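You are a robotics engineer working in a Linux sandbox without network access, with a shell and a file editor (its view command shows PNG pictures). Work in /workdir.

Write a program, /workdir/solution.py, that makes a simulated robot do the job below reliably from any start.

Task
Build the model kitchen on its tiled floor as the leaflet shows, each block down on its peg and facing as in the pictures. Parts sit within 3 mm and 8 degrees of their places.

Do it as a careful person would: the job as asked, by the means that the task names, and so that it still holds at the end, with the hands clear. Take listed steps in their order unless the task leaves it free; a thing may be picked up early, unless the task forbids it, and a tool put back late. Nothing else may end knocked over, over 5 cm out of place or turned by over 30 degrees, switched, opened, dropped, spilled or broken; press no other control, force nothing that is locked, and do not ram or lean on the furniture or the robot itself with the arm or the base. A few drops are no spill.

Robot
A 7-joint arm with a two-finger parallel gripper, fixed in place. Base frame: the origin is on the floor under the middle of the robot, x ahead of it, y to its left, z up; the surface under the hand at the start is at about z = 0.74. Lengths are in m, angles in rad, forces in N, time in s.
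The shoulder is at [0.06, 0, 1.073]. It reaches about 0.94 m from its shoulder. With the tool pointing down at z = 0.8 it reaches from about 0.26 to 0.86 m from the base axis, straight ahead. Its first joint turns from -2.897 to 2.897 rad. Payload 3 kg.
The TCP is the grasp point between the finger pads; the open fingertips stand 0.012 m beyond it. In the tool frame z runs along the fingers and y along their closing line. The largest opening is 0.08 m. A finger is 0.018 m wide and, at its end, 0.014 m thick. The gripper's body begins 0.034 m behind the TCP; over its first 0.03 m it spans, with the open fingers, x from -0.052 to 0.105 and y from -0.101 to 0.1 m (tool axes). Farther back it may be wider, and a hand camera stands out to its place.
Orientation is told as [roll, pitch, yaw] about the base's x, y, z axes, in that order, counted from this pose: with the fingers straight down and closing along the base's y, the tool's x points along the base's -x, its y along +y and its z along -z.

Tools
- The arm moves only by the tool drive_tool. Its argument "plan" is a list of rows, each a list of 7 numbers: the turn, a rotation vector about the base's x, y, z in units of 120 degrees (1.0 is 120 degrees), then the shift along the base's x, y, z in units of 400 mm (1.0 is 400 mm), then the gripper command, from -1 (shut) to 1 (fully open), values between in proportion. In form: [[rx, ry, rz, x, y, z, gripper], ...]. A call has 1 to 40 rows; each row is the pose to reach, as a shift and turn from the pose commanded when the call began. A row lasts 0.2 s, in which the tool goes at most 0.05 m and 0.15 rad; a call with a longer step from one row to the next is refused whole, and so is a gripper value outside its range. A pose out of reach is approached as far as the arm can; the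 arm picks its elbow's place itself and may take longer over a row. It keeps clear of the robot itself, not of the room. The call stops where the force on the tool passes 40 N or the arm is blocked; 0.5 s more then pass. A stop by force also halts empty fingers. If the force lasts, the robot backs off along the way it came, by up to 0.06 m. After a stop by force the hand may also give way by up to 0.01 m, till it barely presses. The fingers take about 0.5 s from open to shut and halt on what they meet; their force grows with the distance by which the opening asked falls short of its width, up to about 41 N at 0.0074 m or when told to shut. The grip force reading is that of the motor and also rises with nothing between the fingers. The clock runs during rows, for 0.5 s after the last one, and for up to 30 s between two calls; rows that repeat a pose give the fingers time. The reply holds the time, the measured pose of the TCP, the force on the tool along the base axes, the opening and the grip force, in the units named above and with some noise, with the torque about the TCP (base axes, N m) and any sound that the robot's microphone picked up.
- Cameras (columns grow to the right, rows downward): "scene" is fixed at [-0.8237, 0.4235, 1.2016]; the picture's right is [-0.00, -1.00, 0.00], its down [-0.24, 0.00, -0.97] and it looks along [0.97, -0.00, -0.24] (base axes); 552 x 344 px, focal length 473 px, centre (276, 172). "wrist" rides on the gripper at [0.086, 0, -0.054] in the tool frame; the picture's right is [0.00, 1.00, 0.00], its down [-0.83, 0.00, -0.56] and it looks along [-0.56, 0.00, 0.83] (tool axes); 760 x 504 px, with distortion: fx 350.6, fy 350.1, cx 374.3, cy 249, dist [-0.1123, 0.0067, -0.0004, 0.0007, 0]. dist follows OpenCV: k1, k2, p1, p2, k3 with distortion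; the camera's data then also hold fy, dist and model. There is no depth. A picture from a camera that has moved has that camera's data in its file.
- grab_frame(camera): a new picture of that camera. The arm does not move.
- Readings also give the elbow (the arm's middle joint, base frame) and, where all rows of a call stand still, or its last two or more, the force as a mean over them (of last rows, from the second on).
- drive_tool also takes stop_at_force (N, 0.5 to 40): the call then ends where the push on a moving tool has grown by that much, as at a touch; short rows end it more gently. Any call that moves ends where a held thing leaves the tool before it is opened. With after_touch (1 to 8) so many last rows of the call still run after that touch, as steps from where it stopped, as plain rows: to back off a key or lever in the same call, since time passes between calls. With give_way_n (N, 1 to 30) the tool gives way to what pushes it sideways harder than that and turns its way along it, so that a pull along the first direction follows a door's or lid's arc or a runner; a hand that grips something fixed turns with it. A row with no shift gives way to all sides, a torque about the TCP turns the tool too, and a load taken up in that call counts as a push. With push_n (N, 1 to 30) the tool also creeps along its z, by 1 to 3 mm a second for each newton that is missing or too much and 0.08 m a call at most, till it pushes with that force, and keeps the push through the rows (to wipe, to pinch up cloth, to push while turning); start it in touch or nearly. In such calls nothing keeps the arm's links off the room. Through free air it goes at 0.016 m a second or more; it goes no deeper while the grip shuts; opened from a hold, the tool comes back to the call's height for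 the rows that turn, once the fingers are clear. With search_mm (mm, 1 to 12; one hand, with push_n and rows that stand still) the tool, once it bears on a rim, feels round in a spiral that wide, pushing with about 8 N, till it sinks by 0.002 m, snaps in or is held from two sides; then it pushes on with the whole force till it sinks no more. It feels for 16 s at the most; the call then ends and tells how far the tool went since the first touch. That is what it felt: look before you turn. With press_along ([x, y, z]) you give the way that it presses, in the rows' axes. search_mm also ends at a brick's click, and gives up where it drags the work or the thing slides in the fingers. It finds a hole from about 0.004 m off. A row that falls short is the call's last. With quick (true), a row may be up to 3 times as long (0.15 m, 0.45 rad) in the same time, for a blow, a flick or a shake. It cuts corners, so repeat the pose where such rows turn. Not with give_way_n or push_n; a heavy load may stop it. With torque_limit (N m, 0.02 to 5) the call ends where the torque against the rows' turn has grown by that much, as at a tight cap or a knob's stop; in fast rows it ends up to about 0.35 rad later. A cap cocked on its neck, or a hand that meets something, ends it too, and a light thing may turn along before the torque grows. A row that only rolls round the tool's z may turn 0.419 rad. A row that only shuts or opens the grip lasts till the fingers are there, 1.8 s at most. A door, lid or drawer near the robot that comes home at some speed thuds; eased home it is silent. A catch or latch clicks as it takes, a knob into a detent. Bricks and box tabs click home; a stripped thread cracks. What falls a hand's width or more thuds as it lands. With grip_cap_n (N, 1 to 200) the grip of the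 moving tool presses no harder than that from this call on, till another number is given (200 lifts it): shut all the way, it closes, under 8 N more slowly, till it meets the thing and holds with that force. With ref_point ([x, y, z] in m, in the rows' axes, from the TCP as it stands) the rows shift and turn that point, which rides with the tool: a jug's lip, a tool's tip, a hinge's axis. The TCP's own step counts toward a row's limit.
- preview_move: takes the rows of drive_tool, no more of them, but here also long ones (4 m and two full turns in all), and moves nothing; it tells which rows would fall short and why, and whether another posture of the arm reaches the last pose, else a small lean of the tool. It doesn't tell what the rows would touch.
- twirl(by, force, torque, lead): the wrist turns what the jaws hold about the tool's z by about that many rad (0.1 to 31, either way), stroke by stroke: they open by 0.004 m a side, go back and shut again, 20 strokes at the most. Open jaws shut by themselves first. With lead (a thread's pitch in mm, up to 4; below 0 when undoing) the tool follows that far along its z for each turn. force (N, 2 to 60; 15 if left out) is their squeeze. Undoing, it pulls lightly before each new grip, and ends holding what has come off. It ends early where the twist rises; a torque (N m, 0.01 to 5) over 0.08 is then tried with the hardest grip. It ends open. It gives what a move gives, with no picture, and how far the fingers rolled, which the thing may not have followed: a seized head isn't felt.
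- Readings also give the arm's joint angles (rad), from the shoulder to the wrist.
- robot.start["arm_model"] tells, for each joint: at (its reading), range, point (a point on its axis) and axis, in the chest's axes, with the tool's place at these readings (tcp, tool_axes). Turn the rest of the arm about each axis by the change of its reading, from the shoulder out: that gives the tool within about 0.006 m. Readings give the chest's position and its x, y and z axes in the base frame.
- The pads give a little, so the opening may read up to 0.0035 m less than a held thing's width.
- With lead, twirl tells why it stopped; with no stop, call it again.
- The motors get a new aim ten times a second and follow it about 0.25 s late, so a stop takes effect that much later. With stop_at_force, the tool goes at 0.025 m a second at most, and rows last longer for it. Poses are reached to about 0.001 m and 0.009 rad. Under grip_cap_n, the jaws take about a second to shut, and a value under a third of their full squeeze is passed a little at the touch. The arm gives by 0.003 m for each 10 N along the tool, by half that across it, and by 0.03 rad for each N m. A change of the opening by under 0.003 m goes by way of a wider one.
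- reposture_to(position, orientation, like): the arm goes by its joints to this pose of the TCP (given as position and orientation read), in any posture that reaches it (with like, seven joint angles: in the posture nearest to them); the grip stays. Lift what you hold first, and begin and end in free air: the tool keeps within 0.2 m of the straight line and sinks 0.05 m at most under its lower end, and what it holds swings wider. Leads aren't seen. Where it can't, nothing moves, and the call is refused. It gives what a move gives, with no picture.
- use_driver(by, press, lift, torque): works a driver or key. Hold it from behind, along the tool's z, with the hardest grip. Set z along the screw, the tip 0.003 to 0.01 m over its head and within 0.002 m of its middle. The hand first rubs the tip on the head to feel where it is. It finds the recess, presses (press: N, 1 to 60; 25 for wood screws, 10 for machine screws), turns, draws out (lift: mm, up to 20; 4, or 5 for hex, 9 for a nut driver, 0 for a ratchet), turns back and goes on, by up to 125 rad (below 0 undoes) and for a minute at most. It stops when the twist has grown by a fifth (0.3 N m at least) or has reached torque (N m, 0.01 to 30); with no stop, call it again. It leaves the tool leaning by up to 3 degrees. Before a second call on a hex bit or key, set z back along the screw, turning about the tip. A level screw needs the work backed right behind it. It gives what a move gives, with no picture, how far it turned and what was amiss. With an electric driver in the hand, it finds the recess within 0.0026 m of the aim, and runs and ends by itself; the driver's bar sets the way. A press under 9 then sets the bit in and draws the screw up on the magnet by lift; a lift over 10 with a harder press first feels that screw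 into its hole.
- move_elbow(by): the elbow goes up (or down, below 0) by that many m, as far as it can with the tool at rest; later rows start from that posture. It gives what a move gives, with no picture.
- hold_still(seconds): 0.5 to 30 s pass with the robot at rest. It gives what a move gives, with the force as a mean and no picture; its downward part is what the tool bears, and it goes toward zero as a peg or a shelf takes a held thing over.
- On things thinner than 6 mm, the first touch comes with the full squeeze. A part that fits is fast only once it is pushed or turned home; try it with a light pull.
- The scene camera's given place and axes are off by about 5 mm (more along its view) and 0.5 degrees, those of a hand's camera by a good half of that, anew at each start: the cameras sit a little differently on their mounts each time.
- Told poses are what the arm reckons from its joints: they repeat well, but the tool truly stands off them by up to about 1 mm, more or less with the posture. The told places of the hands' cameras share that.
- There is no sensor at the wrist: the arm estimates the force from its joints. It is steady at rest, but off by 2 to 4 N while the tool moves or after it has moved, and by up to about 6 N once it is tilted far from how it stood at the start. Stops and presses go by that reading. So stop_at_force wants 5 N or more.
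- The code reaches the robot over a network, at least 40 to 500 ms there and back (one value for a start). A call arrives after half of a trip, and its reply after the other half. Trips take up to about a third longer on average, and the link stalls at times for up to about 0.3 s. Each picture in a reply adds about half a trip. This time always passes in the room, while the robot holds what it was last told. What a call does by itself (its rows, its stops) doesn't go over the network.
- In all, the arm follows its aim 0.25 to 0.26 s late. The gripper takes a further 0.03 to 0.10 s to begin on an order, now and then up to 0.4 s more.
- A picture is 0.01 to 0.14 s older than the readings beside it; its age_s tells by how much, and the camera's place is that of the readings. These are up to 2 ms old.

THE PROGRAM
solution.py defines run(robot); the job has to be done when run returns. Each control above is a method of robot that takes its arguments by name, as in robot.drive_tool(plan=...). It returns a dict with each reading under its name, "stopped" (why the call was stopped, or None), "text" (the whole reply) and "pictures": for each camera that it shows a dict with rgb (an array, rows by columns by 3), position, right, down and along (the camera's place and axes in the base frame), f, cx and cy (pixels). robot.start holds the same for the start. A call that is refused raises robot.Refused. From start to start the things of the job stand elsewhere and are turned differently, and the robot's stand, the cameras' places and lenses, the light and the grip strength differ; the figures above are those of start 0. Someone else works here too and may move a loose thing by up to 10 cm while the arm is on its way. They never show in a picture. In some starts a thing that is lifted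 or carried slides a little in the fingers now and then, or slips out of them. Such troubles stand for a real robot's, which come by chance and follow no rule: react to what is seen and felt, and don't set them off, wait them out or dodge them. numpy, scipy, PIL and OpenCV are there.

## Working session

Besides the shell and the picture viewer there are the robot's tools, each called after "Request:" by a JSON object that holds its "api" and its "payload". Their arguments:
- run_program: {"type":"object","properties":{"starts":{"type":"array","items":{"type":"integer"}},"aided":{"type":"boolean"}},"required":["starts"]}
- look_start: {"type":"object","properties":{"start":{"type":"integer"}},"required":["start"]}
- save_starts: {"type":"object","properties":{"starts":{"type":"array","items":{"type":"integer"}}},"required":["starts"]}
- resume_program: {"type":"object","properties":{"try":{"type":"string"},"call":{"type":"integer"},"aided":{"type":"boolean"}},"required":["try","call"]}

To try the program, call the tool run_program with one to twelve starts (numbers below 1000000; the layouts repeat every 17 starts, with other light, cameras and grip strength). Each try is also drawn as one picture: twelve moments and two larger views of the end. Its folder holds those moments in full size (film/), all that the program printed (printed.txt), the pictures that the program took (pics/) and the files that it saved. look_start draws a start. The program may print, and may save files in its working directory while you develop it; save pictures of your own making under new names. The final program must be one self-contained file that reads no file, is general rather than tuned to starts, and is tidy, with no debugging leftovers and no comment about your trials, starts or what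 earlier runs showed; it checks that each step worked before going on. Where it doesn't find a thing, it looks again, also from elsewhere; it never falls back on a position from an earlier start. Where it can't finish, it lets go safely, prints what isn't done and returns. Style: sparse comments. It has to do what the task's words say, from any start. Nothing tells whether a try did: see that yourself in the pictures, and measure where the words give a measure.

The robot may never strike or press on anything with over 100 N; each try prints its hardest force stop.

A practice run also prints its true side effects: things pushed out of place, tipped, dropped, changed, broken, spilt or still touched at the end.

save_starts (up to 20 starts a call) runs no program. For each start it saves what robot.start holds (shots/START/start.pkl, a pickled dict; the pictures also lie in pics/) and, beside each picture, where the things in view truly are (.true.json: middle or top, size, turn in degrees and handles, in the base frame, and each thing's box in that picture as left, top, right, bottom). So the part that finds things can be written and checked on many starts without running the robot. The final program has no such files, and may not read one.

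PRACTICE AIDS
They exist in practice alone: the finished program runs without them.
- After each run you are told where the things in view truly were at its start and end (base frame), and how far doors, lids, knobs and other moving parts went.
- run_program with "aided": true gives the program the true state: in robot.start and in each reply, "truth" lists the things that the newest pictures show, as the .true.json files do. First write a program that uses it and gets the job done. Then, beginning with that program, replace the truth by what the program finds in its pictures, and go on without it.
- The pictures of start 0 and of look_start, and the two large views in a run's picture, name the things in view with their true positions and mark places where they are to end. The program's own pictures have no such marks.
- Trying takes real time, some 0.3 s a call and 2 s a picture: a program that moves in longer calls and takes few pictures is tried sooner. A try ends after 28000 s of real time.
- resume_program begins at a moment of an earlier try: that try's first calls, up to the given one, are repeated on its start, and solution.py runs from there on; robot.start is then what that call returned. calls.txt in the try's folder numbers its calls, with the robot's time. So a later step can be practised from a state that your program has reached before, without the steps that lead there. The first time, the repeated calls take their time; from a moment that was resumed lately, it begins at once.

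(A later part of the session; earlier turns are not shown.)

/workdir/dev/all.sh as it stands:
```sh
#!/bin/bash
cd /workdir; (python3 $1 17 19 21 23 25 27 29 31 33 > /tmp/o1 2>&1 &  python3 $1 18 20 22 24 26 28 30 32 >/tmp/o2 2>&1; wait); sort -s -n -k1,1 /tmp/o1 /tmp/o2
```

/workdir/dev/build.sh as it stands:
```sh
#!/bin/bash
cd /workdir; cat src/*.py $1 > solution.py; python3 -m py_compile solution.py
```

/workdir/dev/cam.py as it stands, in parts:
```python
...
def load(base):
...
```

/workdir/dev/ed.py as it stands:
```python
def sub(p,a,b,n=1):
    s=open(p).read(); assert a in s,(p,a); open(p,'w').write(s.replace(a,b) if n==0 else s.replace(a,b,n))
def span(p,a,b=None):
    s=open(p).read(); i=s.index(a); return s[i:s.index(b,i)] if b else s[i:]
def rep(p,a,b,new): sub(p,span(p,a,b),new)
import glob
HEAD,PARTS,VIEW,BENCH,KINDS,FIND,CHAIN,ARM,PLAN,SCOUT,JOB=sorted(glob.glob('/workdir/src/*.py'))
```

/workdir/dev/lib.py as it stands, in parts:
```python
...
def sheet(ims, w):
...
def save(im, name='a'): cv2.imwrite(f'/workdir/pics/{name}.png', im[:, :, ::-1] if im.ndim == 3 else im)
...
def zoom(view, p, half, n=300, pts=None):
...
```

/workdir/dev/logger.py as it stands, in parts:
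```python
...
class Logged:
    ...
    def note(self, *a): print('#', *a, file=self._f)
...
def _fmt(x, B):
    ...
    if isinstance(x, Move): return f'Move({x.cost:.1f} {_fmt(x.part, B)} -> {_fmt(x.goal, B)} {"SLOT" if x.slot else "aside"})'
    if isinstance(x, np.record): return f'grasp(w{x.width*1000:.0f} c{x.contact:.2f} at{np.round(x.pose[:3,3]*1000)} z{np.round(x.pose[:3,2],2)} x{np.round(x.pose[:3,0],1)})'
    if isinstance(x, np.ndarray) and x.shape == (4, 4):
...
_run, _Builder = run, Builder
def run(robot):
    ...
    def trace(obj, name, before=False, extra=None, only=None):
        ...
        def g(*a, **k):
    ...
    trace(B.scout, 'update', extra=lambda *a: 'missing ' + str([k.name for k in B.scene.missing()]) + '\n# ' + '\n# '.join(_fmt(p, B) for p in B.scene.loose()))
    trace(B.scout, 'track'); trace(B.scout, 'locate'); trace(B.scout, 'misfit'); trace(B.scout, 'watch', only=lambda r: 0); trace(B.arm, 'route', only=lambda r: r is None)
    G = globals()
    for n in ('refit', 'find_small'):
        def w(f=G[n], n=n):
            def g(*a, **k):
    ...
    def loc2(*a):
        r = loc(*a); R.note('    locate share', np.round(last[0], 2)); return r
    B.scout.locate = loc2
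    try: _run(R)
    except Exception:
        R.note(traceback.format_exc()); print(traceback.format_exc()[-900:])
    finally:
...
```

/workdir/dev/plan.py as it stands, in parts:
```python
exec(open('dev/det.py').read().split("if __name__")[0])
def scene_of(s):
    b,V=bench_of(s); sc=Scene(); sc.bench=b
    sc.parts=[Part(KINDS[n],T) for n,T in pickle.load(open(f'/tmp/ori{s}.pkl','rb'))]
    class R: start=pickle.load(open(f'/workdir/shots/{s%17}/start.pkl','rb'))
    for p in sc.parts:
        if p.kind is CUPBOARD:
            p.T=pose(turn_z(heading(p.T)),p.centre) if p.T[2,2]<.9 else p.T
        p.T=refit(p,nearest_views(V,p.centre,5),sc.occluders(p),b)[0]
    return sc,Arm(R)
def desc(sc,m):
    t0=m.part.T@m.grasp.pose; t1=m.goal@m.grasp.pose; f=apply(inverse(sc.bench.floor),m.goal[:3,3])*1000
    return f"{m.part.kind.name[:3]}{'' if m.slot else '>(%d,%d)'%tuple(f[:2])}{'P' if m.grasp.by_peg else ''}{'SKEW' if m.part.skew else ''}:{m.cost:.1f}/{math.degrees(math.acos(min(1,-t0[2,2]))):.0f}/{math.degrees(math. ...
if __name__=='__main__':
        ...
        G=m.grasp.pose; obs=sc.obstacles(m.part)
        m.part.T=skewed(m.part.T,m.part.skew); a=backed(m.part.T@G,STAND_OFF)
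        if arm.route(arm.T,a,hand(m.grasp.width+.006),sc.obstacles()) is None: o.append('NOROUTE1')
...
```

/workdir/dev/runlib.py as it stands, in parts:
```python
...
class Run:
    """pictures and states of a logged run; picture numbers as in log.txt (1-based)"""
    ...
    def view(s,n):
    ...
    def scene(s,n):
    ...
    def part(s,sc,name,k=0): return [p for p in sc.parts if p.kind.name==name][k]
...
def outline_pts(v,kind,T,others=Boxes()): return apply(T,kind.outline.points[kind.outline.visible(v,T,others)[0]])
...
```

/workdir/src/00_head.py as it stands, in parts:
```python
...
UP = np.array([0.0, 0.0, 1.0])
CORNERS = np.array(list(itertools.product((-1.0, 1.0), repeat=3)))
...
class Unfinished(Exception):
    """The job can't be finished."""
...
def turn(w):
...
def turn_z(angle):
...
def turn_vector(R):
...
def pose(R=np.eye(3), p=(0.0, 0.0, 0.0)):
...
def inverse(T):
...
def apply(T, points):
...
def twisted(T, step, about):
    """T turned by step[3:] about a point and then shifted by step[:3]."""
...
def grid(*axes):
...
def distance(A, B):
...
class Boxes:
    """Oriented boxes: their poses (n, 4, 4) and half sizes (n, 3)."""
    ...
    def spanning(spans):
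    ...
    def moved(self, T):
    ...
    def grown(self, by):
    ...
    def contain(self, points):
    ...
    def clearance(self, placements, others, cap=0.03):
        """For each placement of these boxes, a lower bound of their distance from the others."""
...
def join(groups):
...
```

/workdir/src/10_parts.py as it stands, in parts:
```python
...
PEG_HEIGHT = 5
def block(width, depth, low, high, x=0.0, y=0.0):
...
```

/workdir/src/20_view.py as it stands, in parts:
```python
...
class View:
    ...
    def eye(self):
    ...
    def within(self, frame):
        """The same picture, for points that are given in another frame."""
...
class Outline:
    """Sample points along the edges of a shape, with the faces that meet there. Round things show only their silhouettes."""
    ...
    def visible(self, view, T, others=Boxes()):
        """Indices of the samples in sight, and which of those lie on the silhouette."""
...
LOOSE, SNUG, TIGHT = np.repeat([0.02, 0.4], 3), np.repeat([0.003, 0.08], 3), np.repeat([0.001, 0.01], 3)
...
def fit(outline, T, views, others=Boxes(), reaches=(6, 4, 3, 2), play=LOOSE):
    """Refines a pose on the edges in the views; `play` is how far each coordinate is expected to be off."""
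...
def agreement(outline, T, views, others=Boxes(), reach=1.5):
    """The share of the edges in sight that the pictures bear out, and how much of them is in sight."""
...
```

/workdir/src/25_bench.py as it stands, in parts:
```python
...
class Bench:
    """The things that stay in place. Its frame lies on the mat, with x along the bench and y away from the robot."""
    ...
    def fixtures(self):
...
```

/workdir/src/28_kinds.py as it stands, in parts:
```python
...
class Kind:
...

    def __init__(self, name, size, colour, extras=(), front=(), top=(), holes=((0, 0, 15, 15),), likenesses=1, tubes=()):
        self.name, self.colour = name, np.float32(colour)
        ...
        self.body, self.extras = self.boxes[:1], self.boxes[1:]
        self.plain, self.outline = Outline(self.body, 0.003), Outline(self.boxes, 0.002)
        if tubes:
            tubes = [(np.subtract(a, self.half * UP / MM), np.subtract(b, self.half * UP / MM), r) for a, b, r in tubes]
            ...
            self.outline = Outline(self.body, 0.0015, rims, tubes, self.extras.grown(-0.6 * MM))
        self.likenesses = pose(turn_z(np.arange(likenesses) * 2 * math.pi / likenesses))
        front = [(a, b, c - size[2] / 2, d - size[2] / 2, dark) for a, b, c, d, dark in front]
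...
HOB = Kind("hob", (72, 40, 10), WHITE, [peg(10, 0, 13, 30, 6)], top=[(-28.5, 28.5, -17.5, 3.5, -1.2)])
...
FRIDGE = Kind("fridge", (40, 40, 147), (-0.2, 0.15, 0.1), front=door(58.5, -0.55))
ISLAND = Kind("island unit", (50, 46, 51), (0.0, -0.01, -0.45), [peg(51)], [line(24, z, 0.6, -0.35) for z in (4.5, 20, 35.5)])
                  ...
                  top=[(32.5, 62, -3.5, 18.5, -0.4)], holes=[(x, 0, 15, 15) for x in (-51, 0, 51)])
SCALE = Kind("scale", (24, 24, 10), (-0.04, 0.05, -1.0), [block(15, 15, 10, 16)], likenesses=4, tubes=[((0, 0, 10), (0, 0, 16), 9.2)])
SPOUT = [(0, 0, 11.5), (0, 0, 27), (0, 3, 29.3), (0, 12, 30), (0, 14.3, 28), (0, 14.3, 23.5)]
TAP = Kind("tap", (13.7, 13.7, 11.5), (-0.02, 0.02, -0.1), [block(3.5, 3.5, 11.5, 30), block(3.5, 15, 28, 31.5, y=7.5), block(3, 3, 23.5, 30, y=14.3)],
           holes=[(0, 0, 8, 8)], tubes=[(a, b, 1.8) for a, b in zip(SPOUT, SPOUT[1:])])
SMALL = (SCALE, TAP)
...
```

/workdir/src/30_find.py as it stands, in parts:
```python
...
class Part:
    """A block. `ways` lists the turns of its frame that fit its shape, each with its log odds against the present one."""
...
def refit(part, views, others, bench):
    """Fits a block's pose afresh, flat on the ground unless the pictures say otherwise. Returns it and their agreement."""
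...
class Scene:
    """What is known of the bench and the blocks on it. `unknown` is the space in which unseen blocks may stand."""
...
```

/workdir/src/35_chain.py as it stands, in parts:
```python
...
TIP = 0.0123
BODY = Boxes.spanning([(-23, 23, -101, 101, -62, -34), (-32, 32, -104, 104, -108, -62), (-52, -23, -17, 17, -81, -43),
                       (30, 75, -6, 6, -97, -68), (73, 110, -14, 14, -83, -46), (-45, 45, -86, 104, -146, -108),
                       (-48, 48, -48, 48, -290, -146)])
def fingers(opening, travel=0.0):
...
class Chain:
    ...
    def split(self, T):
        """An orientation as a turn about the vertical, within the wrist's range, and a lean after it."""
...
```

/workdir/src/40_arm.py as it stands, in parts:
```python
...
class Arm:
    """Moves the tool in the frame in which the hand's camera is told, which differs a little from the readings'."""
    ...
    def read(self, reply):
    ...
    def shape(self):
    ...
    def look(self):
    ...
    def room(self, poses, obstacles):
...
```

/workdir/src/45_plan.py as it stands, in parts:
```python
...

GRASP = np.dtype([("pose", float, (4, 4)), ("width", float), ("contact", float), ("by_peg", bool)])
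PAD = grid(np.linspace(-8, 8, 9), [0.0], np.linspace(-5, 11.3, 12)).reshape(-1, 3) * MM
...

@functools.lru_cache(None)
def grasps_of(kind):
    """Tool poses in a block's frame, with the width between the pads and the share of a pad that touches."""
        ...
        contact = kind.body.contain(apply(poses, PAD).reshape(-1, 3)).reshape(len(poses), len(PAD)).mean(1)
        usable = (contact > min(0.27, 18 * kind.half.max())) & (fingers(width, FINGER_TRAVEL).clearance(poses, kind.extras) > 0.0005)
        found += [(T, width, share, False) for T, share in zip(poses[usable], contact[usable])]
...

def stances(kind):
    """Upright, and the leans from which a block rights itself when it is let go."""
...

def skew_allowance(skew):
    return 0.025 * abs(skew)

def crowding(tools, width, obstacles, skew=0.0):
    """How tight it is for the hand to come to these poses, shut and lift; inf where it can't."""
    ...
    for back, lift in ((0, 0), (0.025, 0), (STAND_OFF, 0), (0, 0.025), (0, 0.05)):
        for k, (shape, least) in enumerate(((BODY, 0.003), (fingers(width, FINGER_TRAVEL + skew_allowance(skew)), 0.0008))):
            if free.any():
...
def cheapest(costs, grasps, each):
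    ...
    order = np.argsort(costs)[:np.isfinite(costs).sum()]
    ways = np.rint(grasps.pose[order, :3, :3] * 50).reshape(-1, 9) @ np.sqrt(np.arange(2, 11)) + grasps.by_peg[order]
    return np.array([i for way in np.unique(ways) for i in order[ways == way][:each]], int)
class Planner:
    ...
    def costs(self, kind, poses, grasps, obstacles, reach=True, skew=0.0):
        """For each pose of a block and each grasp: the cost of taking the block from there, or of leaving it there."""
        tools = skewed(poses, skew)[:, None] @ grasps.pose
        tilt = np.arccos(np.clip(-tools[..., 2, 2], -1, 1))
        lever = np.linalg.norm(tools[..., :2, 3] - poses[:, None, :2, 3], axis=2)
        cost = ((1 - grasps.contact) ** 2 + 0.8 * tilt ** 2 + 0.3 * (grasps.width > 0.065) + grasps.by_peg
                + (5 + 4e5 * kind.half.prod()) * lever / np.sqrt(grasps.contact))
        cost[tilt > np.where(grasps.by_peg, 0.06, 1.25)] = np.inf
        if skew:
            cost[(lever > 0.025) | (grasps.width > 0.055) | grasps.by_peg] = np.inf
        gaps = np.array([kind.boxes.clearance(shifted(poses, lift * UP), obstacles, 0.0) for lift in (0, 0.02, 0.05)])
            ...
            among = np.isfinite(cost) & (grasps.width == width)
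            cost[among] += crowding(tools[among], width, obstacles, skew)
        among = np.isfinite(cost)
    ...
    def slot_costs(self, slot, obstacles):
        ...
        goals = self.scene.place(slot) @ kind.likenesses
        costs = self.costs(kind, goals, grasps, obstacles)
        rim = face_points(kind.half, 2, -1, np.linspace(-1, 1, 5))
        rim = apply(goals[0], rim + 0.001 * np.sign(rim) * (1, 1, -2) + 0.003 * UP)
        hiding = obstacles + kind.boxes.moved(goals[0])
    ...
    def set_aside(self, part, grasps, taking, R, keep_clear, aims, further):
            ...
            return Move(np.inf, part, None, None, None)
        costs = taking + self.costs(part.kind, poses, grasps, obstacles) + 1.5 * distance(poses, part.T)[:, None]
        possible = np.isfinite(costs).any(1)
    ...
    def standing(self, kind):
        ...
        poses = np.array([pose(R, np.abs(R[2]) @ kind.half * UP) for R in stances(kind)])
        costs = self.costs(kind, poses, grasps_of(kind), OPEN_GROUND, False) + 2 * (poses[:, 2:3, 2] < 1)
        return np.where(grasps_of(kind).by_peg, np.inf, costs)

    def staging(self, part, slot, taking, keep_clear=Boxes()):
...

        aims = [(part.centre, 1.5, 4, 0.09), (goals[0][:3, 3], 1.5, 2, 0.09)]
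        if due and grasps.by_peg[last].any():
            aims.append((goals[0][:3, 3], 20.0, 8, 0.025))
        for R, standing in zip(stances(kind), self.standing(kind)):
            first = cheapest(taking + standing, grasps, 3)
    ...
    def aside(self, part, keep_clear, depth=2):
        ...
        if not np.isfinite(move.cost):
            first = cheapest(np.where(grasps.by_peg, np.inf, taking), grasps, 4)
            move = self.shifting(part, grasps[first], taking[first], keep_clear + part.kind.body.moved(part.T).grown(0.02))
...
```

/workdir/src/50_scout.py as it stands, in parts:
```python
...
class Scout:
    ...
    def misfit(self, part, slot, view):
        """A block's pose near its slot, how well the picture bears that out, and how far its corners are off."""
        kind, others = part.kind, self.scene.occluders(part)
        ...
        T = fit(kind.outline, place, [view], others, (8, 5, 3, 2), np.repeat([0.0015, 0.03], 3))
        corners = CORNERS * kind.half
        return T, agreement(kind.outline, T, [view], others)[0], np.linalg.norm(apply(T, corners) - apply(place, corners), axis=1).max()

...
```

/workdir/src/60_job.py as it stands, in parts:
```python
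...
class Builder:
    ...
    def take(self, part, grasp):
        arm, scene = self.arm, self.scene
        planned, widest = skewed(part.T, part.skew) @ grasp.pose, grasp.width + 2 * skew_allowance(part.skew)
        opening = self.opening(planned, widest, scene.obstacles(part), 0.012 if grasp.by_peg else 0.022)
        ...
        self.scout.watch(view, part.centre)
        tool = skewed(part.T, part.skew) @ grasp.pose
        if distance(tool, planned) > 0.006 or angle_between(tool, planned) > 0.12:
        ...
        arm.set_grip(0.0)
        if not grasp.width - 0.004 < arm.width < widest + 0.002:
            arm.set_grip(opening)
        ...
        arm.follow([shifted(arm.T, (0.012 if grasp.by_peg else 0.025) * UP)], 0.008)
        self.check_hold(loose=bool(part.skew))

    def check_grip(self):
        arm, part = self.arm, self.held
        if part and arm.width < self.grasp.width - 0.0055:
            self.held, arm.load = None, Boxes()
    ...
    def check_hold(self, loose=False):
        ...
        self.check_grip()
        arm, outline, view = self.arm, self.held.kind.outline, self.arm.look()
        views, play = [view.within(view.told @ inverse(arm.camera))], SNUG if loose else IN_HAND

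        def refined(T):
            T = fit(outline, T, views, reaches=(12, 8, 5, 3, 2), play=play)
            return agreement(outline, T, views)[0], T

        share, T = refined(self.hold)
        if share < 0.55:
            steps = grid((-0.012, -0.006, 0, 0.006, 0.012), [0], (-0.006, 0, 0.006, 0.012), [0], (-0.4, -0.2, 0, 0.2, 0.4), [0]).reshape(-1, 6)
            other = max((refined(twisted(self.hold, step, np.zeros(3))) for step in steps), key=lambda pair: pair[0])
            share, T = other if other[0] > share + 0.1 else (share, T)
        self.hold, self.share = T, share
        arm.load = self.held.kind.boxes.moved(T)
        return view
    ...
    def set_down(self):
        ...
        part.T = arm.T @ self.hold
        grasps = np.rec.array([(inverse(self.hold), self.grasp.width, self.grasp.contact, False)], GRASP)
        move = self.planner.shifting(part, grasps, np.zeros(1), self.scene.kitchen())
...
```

View /workdir/pics/a.png

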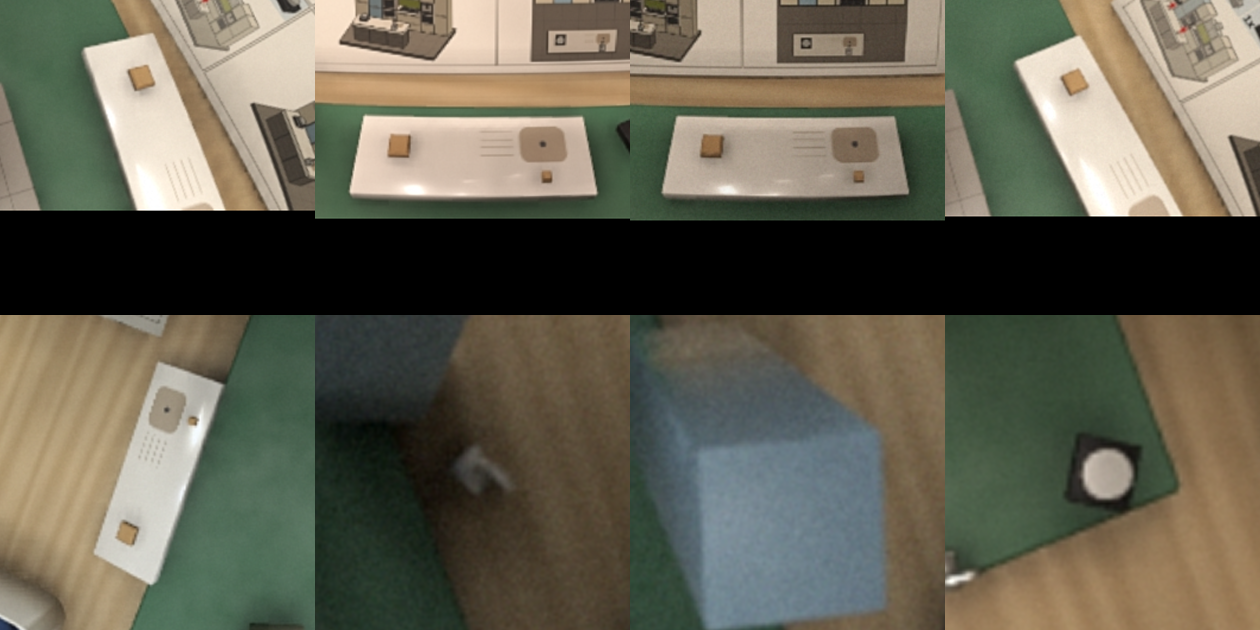

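```bash
cd /workdir && cat >> dev/plan.py <<'EOF'
EOF
python3 - <<'EOF'
exec(open('/workdir/dev/ed.py').read())
sub('/workdir/dev/plan.py','''def scene_of(s):
''','''def scene_of(s):
    if not os.path.exists(f'/tmp/sc{s}.pkl'):
        sc,arm=scene_of0(s)
        pickle.dump(({k:(v.poses,v.halves) if isinstance(v,Boxes) else v for k,v in vars(sc.bench).items()},[(p.kind.name,p.T) for p in sc.parts]),open(f'/tmp/sc{s}.pkl','wb'))
    b,parts=pickle.load(open(f'/tmp/sc{s}.pkl','rb')); sc=Scene(); sc.bench=Bench.__new__(Bench)
    for k,v in b.items(): setattr(sc.bench,k,Boxes(*v) if isinstance(v,tuple) else v)
    sc.parts=[Part(KINDS[n],T) for n,T in parts]
    class R: start=pickle.load(open(f'/workdir/shots/{s%17}/start.pkl','rb'))
    return sc,Arm(R)
def scene_of0(s):
''')
EOF
cat > /tmp/a.py <<'EOF'
exec(open('dev/plan.py').read().split("if __name__=='__main__'")[0])
for s,name in ((19,'island top'),(24,'island top'),(28,'island top'),(27,'tap'),(18,'scale')):
    sc,arm=scene_of(s); P=Planner(arm,sc); p=[p for p in sc.parts if p.kind.name==name][0]; fx=sc.bench.fixtures(); g=grasps_of(p.kind)
    L=inverse(sc.bench.frame)@sc.bench.leaflet.poses[0]; print(s,name,'leaflet',np.round(apply(L,np.array([[-.21,-.0615,-.15],[.21,-.0615,-.15]]))*1000),len(g))
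    for skew in (0,.25,-.25,.5,-.5)[:5 if s in (18,28) else 1]:
        tools=skewed(p.T,skew)@g.pose; ok=tools[:,2,2]<-.3; t,gg=tools[ok],g[ok]
        body=BODY.clearance(t,fx); fing=np.array([fingers(w,.003).clearance(T[None],fx)[0] for T,w in zip(t,gg.width)]); slack,gap=arm.room(t,fx)
        sc_=np.minimum.reduce([(body-.003)/.003,(fing-.0008)/.0008,(slack-.04)/.04])
        for i in np.argsort(-sc_)[:2]: print('  ',skew,np.round(gg.pose[i][:3,3]*1000),'lean',round(math.acos(-t[i,2,2]),2),f'body {body[i]*1000:.1f} fing {fing[i]*1000:.1f} slack {slack[i]:.2f} gap {gap[i]:.3f}')
EOF
python3 /tmp/a.py
```

```text
19 island top leaflet [[-204.  189.   -4.]
 [ 216.  208.   -1.]] 4505
   0 [70.  0. 12.] lean 0.26 body -4.7 fing 2.8 slack 0.83 gap 0.125
   0 [70.  0. 12.] lean 0.26 body -4.7 fing 2.8 slack 0.90 gap 0.125
24 island top leaflet [[-232.  187.   -4.]
 [ 188.  188.   -0.]] 4505
   0 [-72.   0.  10.] lean 0.0 body -1.0 fing 3.2 slack 0.93 gap 0.122
   0 [-72.   0.  10.] lean 0.0 body -1.0 fing 3.2 slack 0.52 gap 0.122
28 island top leaflet [[-215.  233.   -6.]
 [ 205.  228.  -10.]] 4505
   0 [-79.   0.   8.] lean 0.18 body 10.2 fing -0.6 slack -1.00 gap -0.045
   0 [-72.   0.  10.] lean 0.18 body 10.2 fing 0.9 slack -1.00 gap 0.100
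   0.25 [41.  0. 11.] lean 0.56 body -37.8 fing -0.9 slack -1.00 gap -0.044
   0.25 [61.  0. -2.] lean 0.56 body -59.3 fing -13.9 slack -1.00 gap -0.080
   -0.25 [74.  0. 10.] lean 1.06 body -22.2 fing -0.9 slack 0.21 gap 0.052
   -0.25 [52.  0. 10.] lean 0.81 body -23.2 fing -2.0 slack -0.08 gap 0.071
   0.5 [66.  0. -5.] lean 0.56 body -48.1 fing -16.8 slack -1.00 gap 0.044
   0.5 [-55.   0.  -6.] lean 0.32 body 13.5 fing -16.4 slack -1.00 gap 0.027
   -0.5 [70.  0. 12.] lean 0.32 body -0.2 fing 0.6 slack -0.05 gap 0.114
   -0.5 [70.  0. 11.] lean 0.32 body -0.8 fing -0.9 slack -0.06 gap 0.112
27 tap leaflet [[-210.  217.   -3.]
 [ 210.  218.   -3.]] 1878
   0 [ 0.  3. 13.] lean 0.52 body 19.4 fing -1.5 slack 0.12 gap 0.084
   0 [ 0.  4. 11.] lean 0.52 body 18.1 fing -1.5 slack 0.10 gap 0.083
18 scale leaflet [[-217.  220.   -4.]
 [ 203.  224.   -2.]] 2166
   0 [ 7.  0. 12.] lean 0.52 body 28.3 fing 1.9 slack 0.04 gap 0.072
   0 [ 7.  0. 12.] lean 0.52 body 27.9 fing 1.5 slack 0.03 gap 0.072
   0.25 [10.  0. 10.] lean 0.52 body 26.7 fing 0.3 slack 0.02 gap 0.076
   0.25 [10.  0. 10.] lean 0.52 body 0.3 fing 0.3 slack 0.01 gap 0.076
   -0.25 [10.  0. 10.] lean 0.52 body 26.7 fing 0.3 slack 0.04 gap 0.074
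   -0.25 [ 6.  0. 10.] lean 0.79 body 9.0 fing 0.3 slack 0.21 gap 0.035
   0.5 [13.  0.  5.] lean 0.79 body -27.1 fing -5.0 slack 0.14 gap 0.059
   0.5 [9. 0. 5.] lean 0.79 body -27.1 fing -5.0 slack 0.08 gap 0.057
   -0.5 [ 6.  0. 10.] lean 0.79 body 9.0 fing 0.3 slack 0.10 gap 0.059
   -0.5 [5. 0. 9.] lean 0.79 body 7.9 fing -0.8 slack 0.08 gap 0.057
```

```bash
cd /workdir && cat > /tmp/e.py <<'EOF'
exec(open('/workdir/dev/ed.py').read())
sub(KINDS,"likenesses=1, tubes=()):","likenesses=1, tubes=(), handles=Boxes()):")
sub(KINDS,'''        self.likenesses = pose(''','''        self.pegs = self.extras[[span[5] - span[4] == PEG_HEIGHT for span in extras] or slice(0)]
        self.handles = handles.moved(pose(p=-self.half * UP))
        self.likenesses = pose(''')
sub(KINDS,'''likenesses=4, tubes=[((0, 0, 10), (0, 0, 16), 9.2)])''','''likenesses=4, tubes=[((0, 0, 10), (0, 0, 16), 9.2)],
             handles=Boxes.spanning(block(18.4, 12, 10, 16)).moved(pose(turn_z(np.arange(8) * math.pi / 8)))[np.zeros(0, int)])''')
sub(KINDS,'''handles=Boxes.spanning(block(18.4, 12, 10, 16)).moved(pose(turn_z(np.arange(8) * math.pi / 8)))[np.zeros(0, int)])''',
 '''handles=join(Boxes.spanning(block(18.4, 8, 10, 16)).moved(pose(turn_z(k * math.pi / 8))) for k in range(8)))''')
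sub(KINDS,"tubes=[(a, b, 1.8) for a, b in zip(SPOUT, SPOUT[1:])])","tubes=[(a, b, 1.8) for a, b in zip(SPOUT, SPOUT[1:])], handles=Boxes.spanning(block(3.6, 13, 17, 32, y=3.5)))")
sub(PLAN,'("contact", float), ("by_peg", bool)])','("contact", float), ("makeshift", bool), ("by_peg", bool)])')
rep(PLAN,"@functools.lru_cache(None)\ndef grasps_of","def stances",'''def grasps_on(box, rest, axes, margin, easings):
    """For each way to turn the hand: poses on one box of a block, their width and the share of a pad that touches."""
    half = box.halves[0]
    for axis, angle, flip in itertools.product(axes, np.radians(np.arange(0, 360, 15)), (1, -1)):
        y, width = flip * np.eye(3)[axis], 2 * half[axis]
        z = turn(y * angle) @ np.roll(y, 1)
        R = np.column_stack([np.cross(y, z), y, z])
        extent = np.abs(R.T) @ half
        sideways = np.linspace(-extent[0], extent[0], 2 * int(np.clip(extent[0] / 0.004, 4, 12)) + 1)
        poses = pose(R, grid(sideways, [0.0], np.arange(-extent[2] - 0.012, extent[2], 0.0005))[:, 0] @ R.T)
        flat, far = poses.reshape(-1, 4, 4), np.flatnonzero(np.abs(z) > 0.1)
        short = (apply(flat, [(-0.009, 0, TIP), (0.009, 0, TIP)]) * np.sign(z) <= half - margin).all(1)
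        palm_free = BODY.clearance(box.poses[0] @ flat, box + rest, 0.006) >= 0.006
        chosen = np.zeros(poses.shape[:2], bool)
        for faces in (far, far[:1], far[1:]) if len(far) > 1 else (far,):
            deepest = np.cumprod((palm_free & short[:, faces].all(1)).reshape(chosen.shape), axis=1).sum(1) - 1
            for less in easings:
                chosen[deepest >= less, deepest[deepest >= less] - less] = True
        poses = box.poses[0] @ poses[chosen]
        poses = poses[fingers(width, FINGER_TRAVEL).clearance(poses, rest) > margin / 3]
        if len(poses):
            yield poses, width, box.contain(apply(poses, PAD).reshape(-1, 3)).reshape(len(poses), -1).mean(1)


@functools.lru_cache(None)
def grasps_of(kind):
    """Tool poses in a block's frame: on its body, and makeshift ones on its pegs and other handles."""
    found, thin = [], kind.half.min() < 0.006
    for poses, width, contact in grasps_on(kind.body, kind.extras, np.flatnonzero(kind.half < 0.0365), 0.0016, (0, 3, 6) if thin else (0, 3, 12, 24)):
        found += [(T, width, share, False, False) for T, share in zip(poses, contact) if share > min(0.24, 15 * kind.half.max())]
    for boxes, axes, margin in ((kind.pegs, (0, 1), -1e-6), (kind.handles, (0,), 0.0016)):
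        for box in (boxes[k:k + 1] for k in range(len(boxes))):
            for poses, width, contact in grasps_on(box, kind.body.grown(-1e-5), axes, margin, (0,)):
                k = np.argmax(contact - 3 * distance(poses @ pose(p=TIP * UP), box.poses[0]))
                found += [(poses[k], width, contact[k], True, margin < 0)] * bool(contact[k] > 0.05 and (margin > 0 or poses[k, 2, 2] < -0.7))
    return np.rec.array(found, GRASP)


''')
rep(PLAN,"def skew_allowance","def crowding",'''def across(width, skew):
    """The opening that takes in a block of this width when the hand comes askew."""
    return width / math.cos(skew) + 0.018 * math.tan(abs(skew))


''')
sub(PLAN,"def crowding(tools, width, obstacles, skew=0.0):","def crowding(tools, width, obstacles):")
sub(PLAN,"fingers(width, FINGER_TRAVEL + skew_allowance(skew))","fingers(width, FINGER_TRAVEL)")
sub(PLAN,"tools = skewed(poses, skew)[:, None] @ grasps.pose","tools = skewed(poses[:, None] @ grasps.pose, skew)")
sub(PLAN,'''0.3 * (grasps.width > 0.065) + grasps.by_peg
                + (5 + 4e5 * kind.half.prod()) * lever / np.sqrt(grasps.contact))
        cost[tilt > np.where(grasps.by_peg, 0.06, 1.25)] = np.inf
        if skew:
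            cost[(lever > 0.025) | (grasps.width > 0.055) | grasps.by_peg] = np.inf''','''0.3 * (grasps.width > 0.065) + grasps.makeshift * (1 + 3 * tilt)
                + (5 + 4e5 * kind.half.prod()) * lever / np.sqrt(grasps.contact))
        cost[(tilt > 1.25) | grasps.by_peg & (poses[:, 2:3, 2] < 0.94)] = np.inf
        if skew:
            cost[(lever > 0.025) | (grasps.width > 0.055) | grasps.makeshift] = np.inf''')
sub(PLAN,"crowding(tools[among], width, obstacles, skew)","crowding(tools[among], across(width, skew), obstacles)")
sub(PLAN,"+ grasps.by_peg[order]","+ grasps.width[order]")
sub(PLAN,'''        costs = self.costs(kind, goals, grasps, obstacles)
''','''        costs = self.costs(kind, goals, grasps, obstacles)
        costs[:, grasps.makeshift & ((kind is not ISLAND) | (grasps.pose[:, 2, 2] > -0.99))] = np.inf
''')
sub(PLAN,"+ 1.5 * distance(poses, part.T)[:, None]","+ distance(poses, part.T)[:, None] * (1.5 + 15 * grasps.by_peg)")
sub(PLAN,'''        costs = self.costs(kind, poses, grasps_of(kind), OPEN_GROUND, False) + 2 * (poses[:, 2:3, 2] < 1)
        return np.where(grasps_of(kind).by_peg, np.inf, costs)''','''        return self.costs(kind, poses, grasps_of(kind), OPEN_GROUND, False) + 2 * (poses[:, 2:3, 2] < 1)''')
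sub(PLAN,"first = cheapest(np.where(grasps.by_peg, np.inf, taking), grasps, 4)","first = cheapest(taking, grasps, 4)")
sub(PLAN,'''        aims = [(part.centre, 1.5, 4, 0.09), (goals[0][:3, 3], 1.5, 2, 0.09)]
''','''        aims = [(part.centre, 1.5, 4, 0.09), (goals[0][:3, 3], 1.5, 2, 0.09)]
        if grasps.by_peg[taking.argmin()]:
            aims.append((part.centre, 20.0, 6, 0.03))
''')
sub(JOB,"planned, widest = skewed(part.T, part.skew) @ grasp.pose, grasp.width + 2 * skew_allowance(part.skew)","planned, widest = skewed(part.T @ grasp.pose, part.skew), across(grasp.width, part.skew)")
sub(JOB,"tool = skewed(part.T, part.skew) @ grasp.pose","tool = skewed(part.T @ grasp.pose, part.skew)")
sub(JOB,"if not grasp.width - 0.004 < arm.width < widest + 0.002:","if not max(grasp.width - 0.004, 0.001) < arm.width < widest + 0.002:")
sub(JOB,"arm.width < self.grasp.width - 0.0055:","arm.width < max(self.grasp.width - 0.0055, 0.001):")
sub(JOB,"self.check_hold(loose=bool(part.skew))","self.check_hold(loose=bool(part.skew or grasp.makeshift))")
sub(JOB,"self.grasp.contact, False)], GRASP)","self.grasp.contact, False, False)], GRASP)")
sub('/workdir/dev/plan.py',"m.part.T=skewed(m.part.T,m.part.skew); a=","m.part.T=skewed(m.part.T@G,m.part.skew)@inverse(G); a=")
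sub('/workdir/dev/plan.py',"{'P' if m.grasp.by_peg else ''}","{'P' if m.grasp.by_peg else 'H' if m.grasp.makeshift else ''}")
EOF
python3 /tmp/e.py
cat > /tmp/a.py <<'EOF'
exec(open('dev/plan.py').read().split("if __name__=='__main__'")[0])
for k in KINDS.values():
    t=time.time(); g=grasps_of(k); print(k.name,len(g),g.makeshift.sum(),g.by_peg.sum(),round(time.time()-t,1),end='; ')
print()
g=grasps_of(ISLAND); 
for x in g[g.by_peg][::5]: print(np.round(x.pose[:3,3]*1000,1),np.round(x.pose[:3,2],2),x.width,round(x.contact,2))
for s,name in ((19,'island top'),(24,'island top'),(28,'island top'),(27,'tap'),(18,'scale')):
    sc,arm=scene_of(s); P=Planner(arm,sc); p=[p for p in sc.parts if p.kind.name==name][0]; sc.parts=[p]; g=grasps_of(p.kind)
    c=P.takings(p); x=g[c.argmin()]; print(s,name,round(c.min(),1),p.skew,np.round(x.pose[:3,3]*1000,1),np.round(x.pose[:3,2],2),x.width,round(x.contact,2),x.makeshift,np.isfinite(c).sum())
EOF
python3 /tmp/a.py
```

```text
wide drawer 8878 28 28 4.1; low drawer 7236 28 28 2.0; hob 3484 20 20 2.6; splashback 5604 20 20 2.6; hood 5617 0 0 1.9; oven 7956 28 28 3.3; coffee machine 7956 28 28 3.2; cupboard 9520 0 0 1.0; fridge 7090 0 0 2.9; larder 7090 0 0 3.4; island unit 7296 28 28 2.6; island top 3787 38 38 6.2; tap 2350 44 0 1.1; scale 2166 48 0 2.0; 
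[ 0.   5.8 40.9] [ 0.   -0.71 -0.71] 0.014 0.06
[ 0.  -1.2 39.8] [ 0.    0.26 -0.97] 0.014 0.13
[ 0.  -3.2 40.8] [ 0.    0.5  -0.87] 0.014 0.07
[-1.2  0.  39.8] [ 0.26  0.   -0.97] 0.014 0.13
[-1.2  0.  39.8] [ 0.26  0.   -0.97] 0.014 0.13
[ 5.8  0.  40.9] [-0.71  0.   -0.71] 0.014 0.06
19 island top 2.8 0.0 [-50.    4.5  18. ] [ 0.  0. -1.] 0.013999999999999999 0.19 True 16
24 island top 2.8 0.0 [-50.    4.5  18. ] [ 0.  0. -1.] 0.013999999999999999 0.19 True 16
28 island top inf -0.5 [-79.    0.   -8.5] [0. 0. 1.] 0.054 0.28 False 0
27 tap 3.3 0.0 [ 0.   0.7 28.4] [ 0.    0.5  -0.87] 0.0036000000000000003 0.4 True 3
18 scale 1.7 0.0 [ 7.4  0.  11.7] [-0.71  0.   -0.71] 0.024 0.2 False 5
```

```bash
cd /workdir; cat > /tmp/a.py <<'EOF'
exec(open('dev/plan.py').read().split("if __name__=='__main__'")[0])
for s,name in ((28,'island top'),):
    sc,arm=scene_of(s); P=Planner(arm,sc); p=[p for p in sc.parts if p.kind.name==name][0]; fx=sc.bench.fixtures(); g=grasps_of(p.kind)
    print(np.round(inverse(sc.bench.frame)@p.T,3), apply(inverse(sc.bench.frame),arm.chain.shoulder))
    g=g[(g.pose[:,0,3]>.03)&(g.pose[:,2,2]<-.3)]
    t=p.T@g.pose
    body=BODY.clearance(t,fx); fing=np.array([fingers(w,.003).clearance(T[None],fx)[0] for T,w in zip(t,g.width)]); slack,gap=arm.room(t,fx)
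    for i in list(np.flatnonzero(g.by_peg&(slack>-.2)))+list(np.flatnonzero(~g.by_peg&(slack>-.2)&(fing>0))[:10]): print('  ',g.by_peg[i],np.round(g.pose[i][:3,3]*1000),np.round(g.pose[i][:3,2],2),np.round(g.pose[i][:3,0],2),'lean',round(math.acos(-t[i,2,2]),2),f'body {body[i]*1000:.1f} fing {fing[i]*1000:.1f} slack {slack[i]:.2f} gap {gap[i]:.3f}')
EOF
python3 /tmp/a.py
```

```text
[[ 1.    -0.023 -0.001 -0.303]
 [ 0.023  0.983  0.184  0.183]
 [-0.003 -0.184  0.983  0.001]
 [ 0.     0.     0.     1.   ]] [ 0.0727 -0.5955  0.3228]
```

```bash
cd /workdir && sed -i 's/bool(contact\[k\] > 0.05 and/bool(contact[k] > 0.025 and/' src/45_plan.py && python3 /tmp/a.py
```

```text
[[ 1.    -0.023 -0.001 -0.303]
 [ 0.023  0.983  0.184  0.183]
 [-0.003 -0.184  0.983  0.001]
 [ 0.     0.     0.     1.   ]] [ 0.0727 -0.5955  0.3228]
   True [ 47. -18.  21.] [ 0.    0.5  -0.87] [ 0.   -0.87 -0.5 ] lean 0.34 body 30.0 fing 10.9 slack 0.30 gap 0.111
   True [ 47. -18.  21.] [ 0.    0.5  -0.87] [0.   0.87 0.5 ] lean 0.34 body 30.0 fing 10.9 slack 0.30 gap 0.111
```

```bash
cd /workdir && grep -B3 -A6 -e 'put (20.5,62.0,57' runs/013_start0/log.txt | grep pic; grep -B3 -A22 -m1 -e 'put (-77.5,62.0' runs/013_start0/log.txt | cut -c1-150
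```

```text
  128 pic 43
  130 pic 44
  284 t=741 cpu=112 n=4  [0.6256, -0.0186, 0.9057] w 0.0397 F [0.0, -0.9, -2.8] q -0.2 0.3 0.2 2.2 -0.1 0.7 -0.5  
  285 pic 82
# check_hold  =>  share 0.87 d [-0.   0.3 -0.2] rot [0.1 0.4 0. ]
# put (-77.5,62.0,73.5 y0.0 t0.0) slot
  286 t=748 cpu=112 n=26  [0.4188, 0.4449, 0.9142] w 0.0397 F [0.2, -1.4, -2.3] q 0.3 0.3 0.6 2.1 -0.3 0.7 -1.3  
  287 pic 83
# creep [-0.1  0.2 -0.6]
# check_hold  =>  share 0.31 d [ 0.3  0.4 -0.3] rot [0.1 1.2 0. ]
# locate slot   => (-78.0,61.2,73.5 y0.1 t0.3) 
#     locate share [  0.63 180.5 ]
  288 t=752 cpu=113 n=4 {'stop_at_force': 8} [0.4194, 0.4454, 0.9045] w 0.0397 F [0.3, 0.5, -2.6] q 0.3 0.4 0.6 2.1 -0.3 0.7 -1.3  
  289 t=753 cpu=113 n=4 {'stop_at_force': 8} [0.4261, 0.4356, 0.9049] w 0.0397 F [0.3, 0.6, -2.9] q 0.3 0.4 0.6 2.1 -0.3 0.7 -1.3  
  290 t=755 cpu=113 n=2  [0.4262, 0.4357, 0.9053] w 0.0397 F [0.4, 0.5, -2.5] q 0.3 0.4 0.6 2.1 -0.3 0.7 -1.3  
  291 t=756 cpu=113 n=2  [0.4269, 0.4371, 0.9046] w 0.0397 F [0.1, -0.2, -2.4] q 0.3 0.4 0.6 2.1 -0.3 0.7 -1.3  
  292 t=758 cpu=113 n=2  [0.427, 0.4371, 0.9046] w 0.0397 F [-0.1, -0.3, -2.0] q 0.3 0.4 0.6 2.1 -0.3 0.7 -1.3  
  293 t=761 cpu=113 n=10 {'stop_at_force': 7} [0.427, 0.4361, 0.8965] w 0.0397 F [0.7, -0.7, -1.1] q 0.3 0.4 0.6 2.1 -0.3 0.7 -1.3 stopped in row 10: 
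# lower (-78.0,61.2,73.5 y0.1 t0.3) => True (-77.2,61.5,74.2 y0.3 t0.4)
  294 t=762 cpu=113 n=1  [0.427, 0.4361, 0.8965] w 0.0518 F [0.2, -1.1, -0.9] q 0.3 0.4 0.6 2.1 -0.3 0.7 -1.3  
  295 t=764 cpu=113 n=6  [0.4274, 0.4358, 0.9564] w 0.0518 F [0.5, -0.2, -1.4] q 0.2 0.3 0.7 2.1 -0.2 0.8 -1.3  
  296 pic 84
# locate slot   => (-77.7,62.2,72.9 y0.1 t0.4) 
#     locate share [  0.6 244. ]
# misfit <fridge (-78.0,61.2,73.5 y0.1 t0.3) riv0> slot  => (-79.9,61.8,73.7 y0.0 t2.3) 0.8569 0.0057 
# !! put the fridge does not sit right
  297 t=768 cpu=113 n=7 {'stop_at_force': 8} [0.4267, 0.4356, 0.986] w 0.0518 F [1.2, -0.5, -1.0] q 0.2 0.2 0.7 2.1 -0.1 0.9 -1.4  
# take <fridge (-79.9,61.8,73.7 y0.0 t2.3) riv0> grasp(w40 c1.00 at[-0.  0. 58.] z[ 0.  0. -1.] x[-1.  0. -0.])
```

```bash
cd /workdir && cat > /tmp/a.py <<'EOF'
exec(open('/workdir/dev/runlib.py').read())
R=Run('013_start0'); ims=[]
def held(n,kind,half):
    v=R.view(n); T=(v.told@inverse(R.L['camera']))@R.states[n+1]['hold']; return zoom(v,T[:3,3],half,420,outline_pts(v,kind,T))
ims+=[held(43,HOB,.05),held(44,HOB,.05)]
v=R.view(42); p=R.part(R.scene(42),'hob'); ims.append(zoom(v,p.centre,.05,420,outline_pts(v,HOB,p.T)))
ims+=[held(82,FRIDGE,.12),held(83,FRIDGE,.12)]
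v=R.view(84); p=R.part(R.scene(85),'fridge'); ims.append(zoom(v,p.centre+.03*UP,.08,420,outline_pts(v,FRIDGE,p.T)))
save(sheet(ims,3))
EOF
python3 /tmp/a.py
```

```text
(no output)
```

View /workdir/pics/a.png

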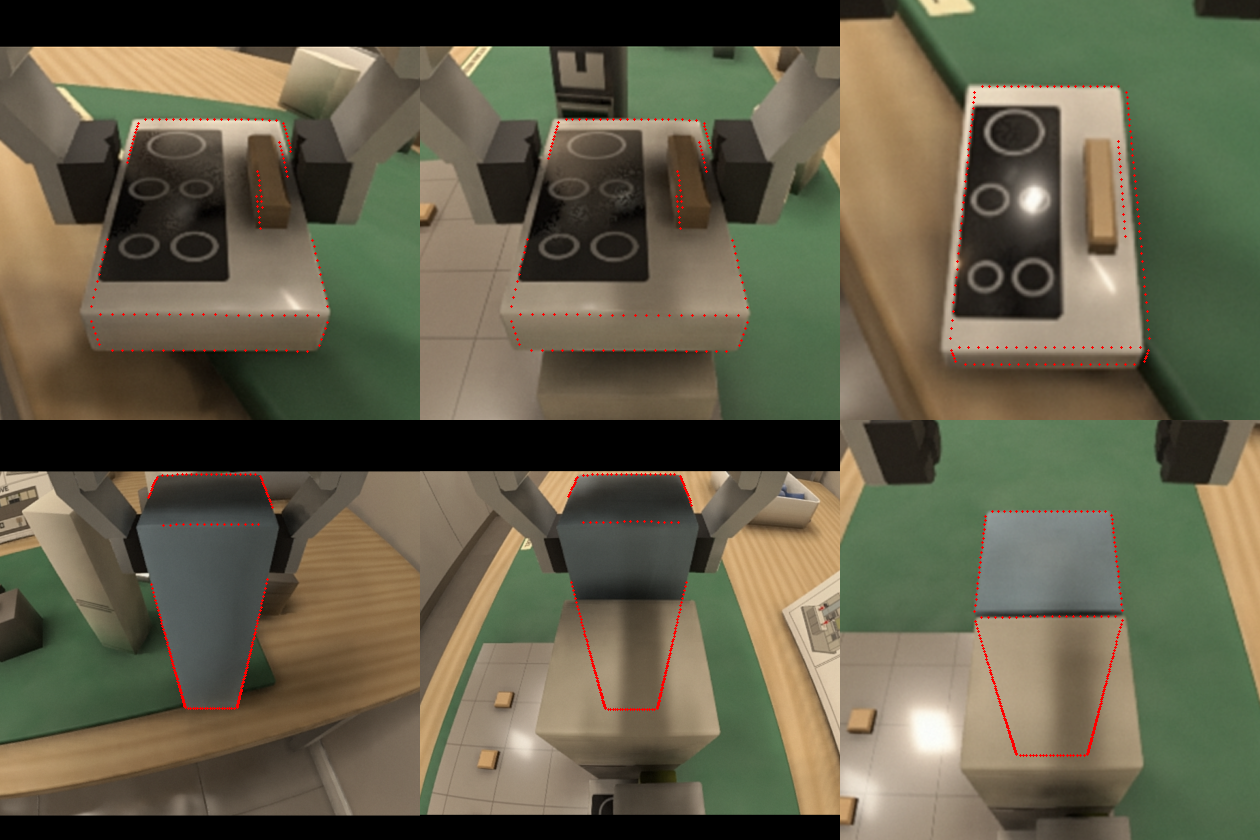

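```bash
cd /workdir && cat > /tmp/e.py <<'EOF'
exec(open('/workdir/dev/ed.py').read())
sub(KINDS,'''        self.plain, self.outline = Outline(self.body, 0.003), Outline(self.boxes, 0.002)
''','''        panels = [[(x, y, size[2] / 2) for x, y in ((a, c), (b, c), (b, d), (a, d))] for a, b, c, d, dark in top if dark < -1]
        self.plain = Outline(self.body, 0.003)
        self.outline = Outline(self.boxes, 0.002, [(panel[k - 1], panel[k], UP, False) for panel in panels for k in range(4)])
''')
rep(JOB,"        arm, outline, view = self.arm","        self.hold, self.share",'''        arm, outline, view = self.arm, self.held.kind.outline, self.arm.look()
        tool = view.told @ inverse(arm.camera)
        views, others = [view.within(tool)], self.scene.others().grown(0.001).moved(inverse(tool))

        def refined(T):
            T = fit(outline, T, views, others, (12, 8, 5, 3, 2), SNUG if loose else IN_HAND)
            return agreement(outline, T, views, others)[0], T

        share, T = max(refined(self.hold), (agreement(outline, self.hold, views, others)[0] + 0.02, self.hold), key=lambda pair: pair[0])
        if share < 0.55:
            steps = grid((-0.012, -0.006, 0, 0.006, 0.012), [0], (-0.006, 0, 0.006, 0.012), [0], (-0.4, -0.2, 0, 0.2, 0.4), [0]).reshape(-1, 6)
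            other = max((refined(twisted(self.hold, step, np.zeros(3))) for step in steps), key=lambda pair: pair[0])
            share, T = other if other[0] > share + 0.1 else (share, T)
''')
sub(SCOUT,'''        corners = CORNERS * kind.half
        return T, agreement(kind.outline, T, [view], others)[0], np.linalg.norm(apply(T, corners) - apply(place, corners), axis=1).max()''',
'''        seen = kind.outline.points[kind.outline.visible(view, T, others)[0]]
        return T, agreement(kind.outline, T, [view], others)[0], np.linalg.norm(apply(T, seen) - apply(place, seen), axis=1).max(initial=0)''')
sub(SCOUT,"how far its corners are off","how far its edges are off")
L='/workdir/dev/logger.py'
sub(L,'''    try: _run(R)
''','''    seen = collections.Counter(); back = B.back_off
    def back2():
        import sys
        key = str(sys.exc_info()[1]); seen[key] += 1
        if seen[key] > 4 or R.t > 3500: raise Unfinished('DEV abort')
        back()
    B.back_off = back2
    try: _run(R)
''')
sub(L,"trace(B.scout, 'track'); ","trace(B.scout, 'track', only=lambda r: 0); ")
sub(L,"for n in ('refit', 'find_small'):","for n in ('refit', 'find_small', 'refind_small'):")
sub(L,"c{x.contact:.2f} at","c{x.contact:.2f}{\" P\" if x.by_peg else \" H\" if x.makeshift else \"\"} at")
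sub(L,"r = loc(*a); R.note('    locate share', np.round(last[0], 2)); return r","r = loc(*a)\n        if last[0][0] < .55: R.note('    locate share', np.round(last[0], 2))\n        return r")
sub(L,"trace(B.scout, 'locate'); ","trace(B.scout, 'locate', only=lambda r: 0); ")
EOF
python3 /tmp/e.py
cat > /tmp/a.py <<'EOF'
exec(open('/workdir/dev/runlib.py').read())
R=Run('013_start0'); ims=[]
for n in (43,44):
    v=R.view(n); w=v.within(v.told@inverse(R.L['camera'])); H=R.states[43]['hold']
    T=fit(HOB.outline,H,[w],Boxes(),(12,8,5,3,2),IN_HAND); print((T-H)[:3,3]*1000,np.degrees(turn_vector((T@inverse(H))[:3,:3])),agreement(HOB.outline,T,[w]))
    ims.append(zoom(w,T[:3,3],.05,420,outline_pts(w,HOB,T)))
v=R.view(42); p=R.part(R.scene(42),'hob'); T,s=refit(p,[v],Boxes(),R.bench); print(s); ims.append(zoom(v,p.centre,.05,420,outline_pts(v,HOB,T)))
save(sheet(ims,3))
EOF
python3 /tmp/a.py; dev/build.sh dev/logger.py; (nohup dev/all.sh dev/plan.py > /tmp/plan.out 2>&1 &)
```

```text
[ 0.3738 -0.3446 -0.9796] [-0.1519  2.2612 -0.1667] (np.float64(0.6303430576323998), np.float64(154.5))
[ 1.7639  0.4502 -2.3214] [-0.0851  3.2769 -0.2462] (np.float64(0.662018406515226), np.float64(149.0))
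0.7583360894001925
```

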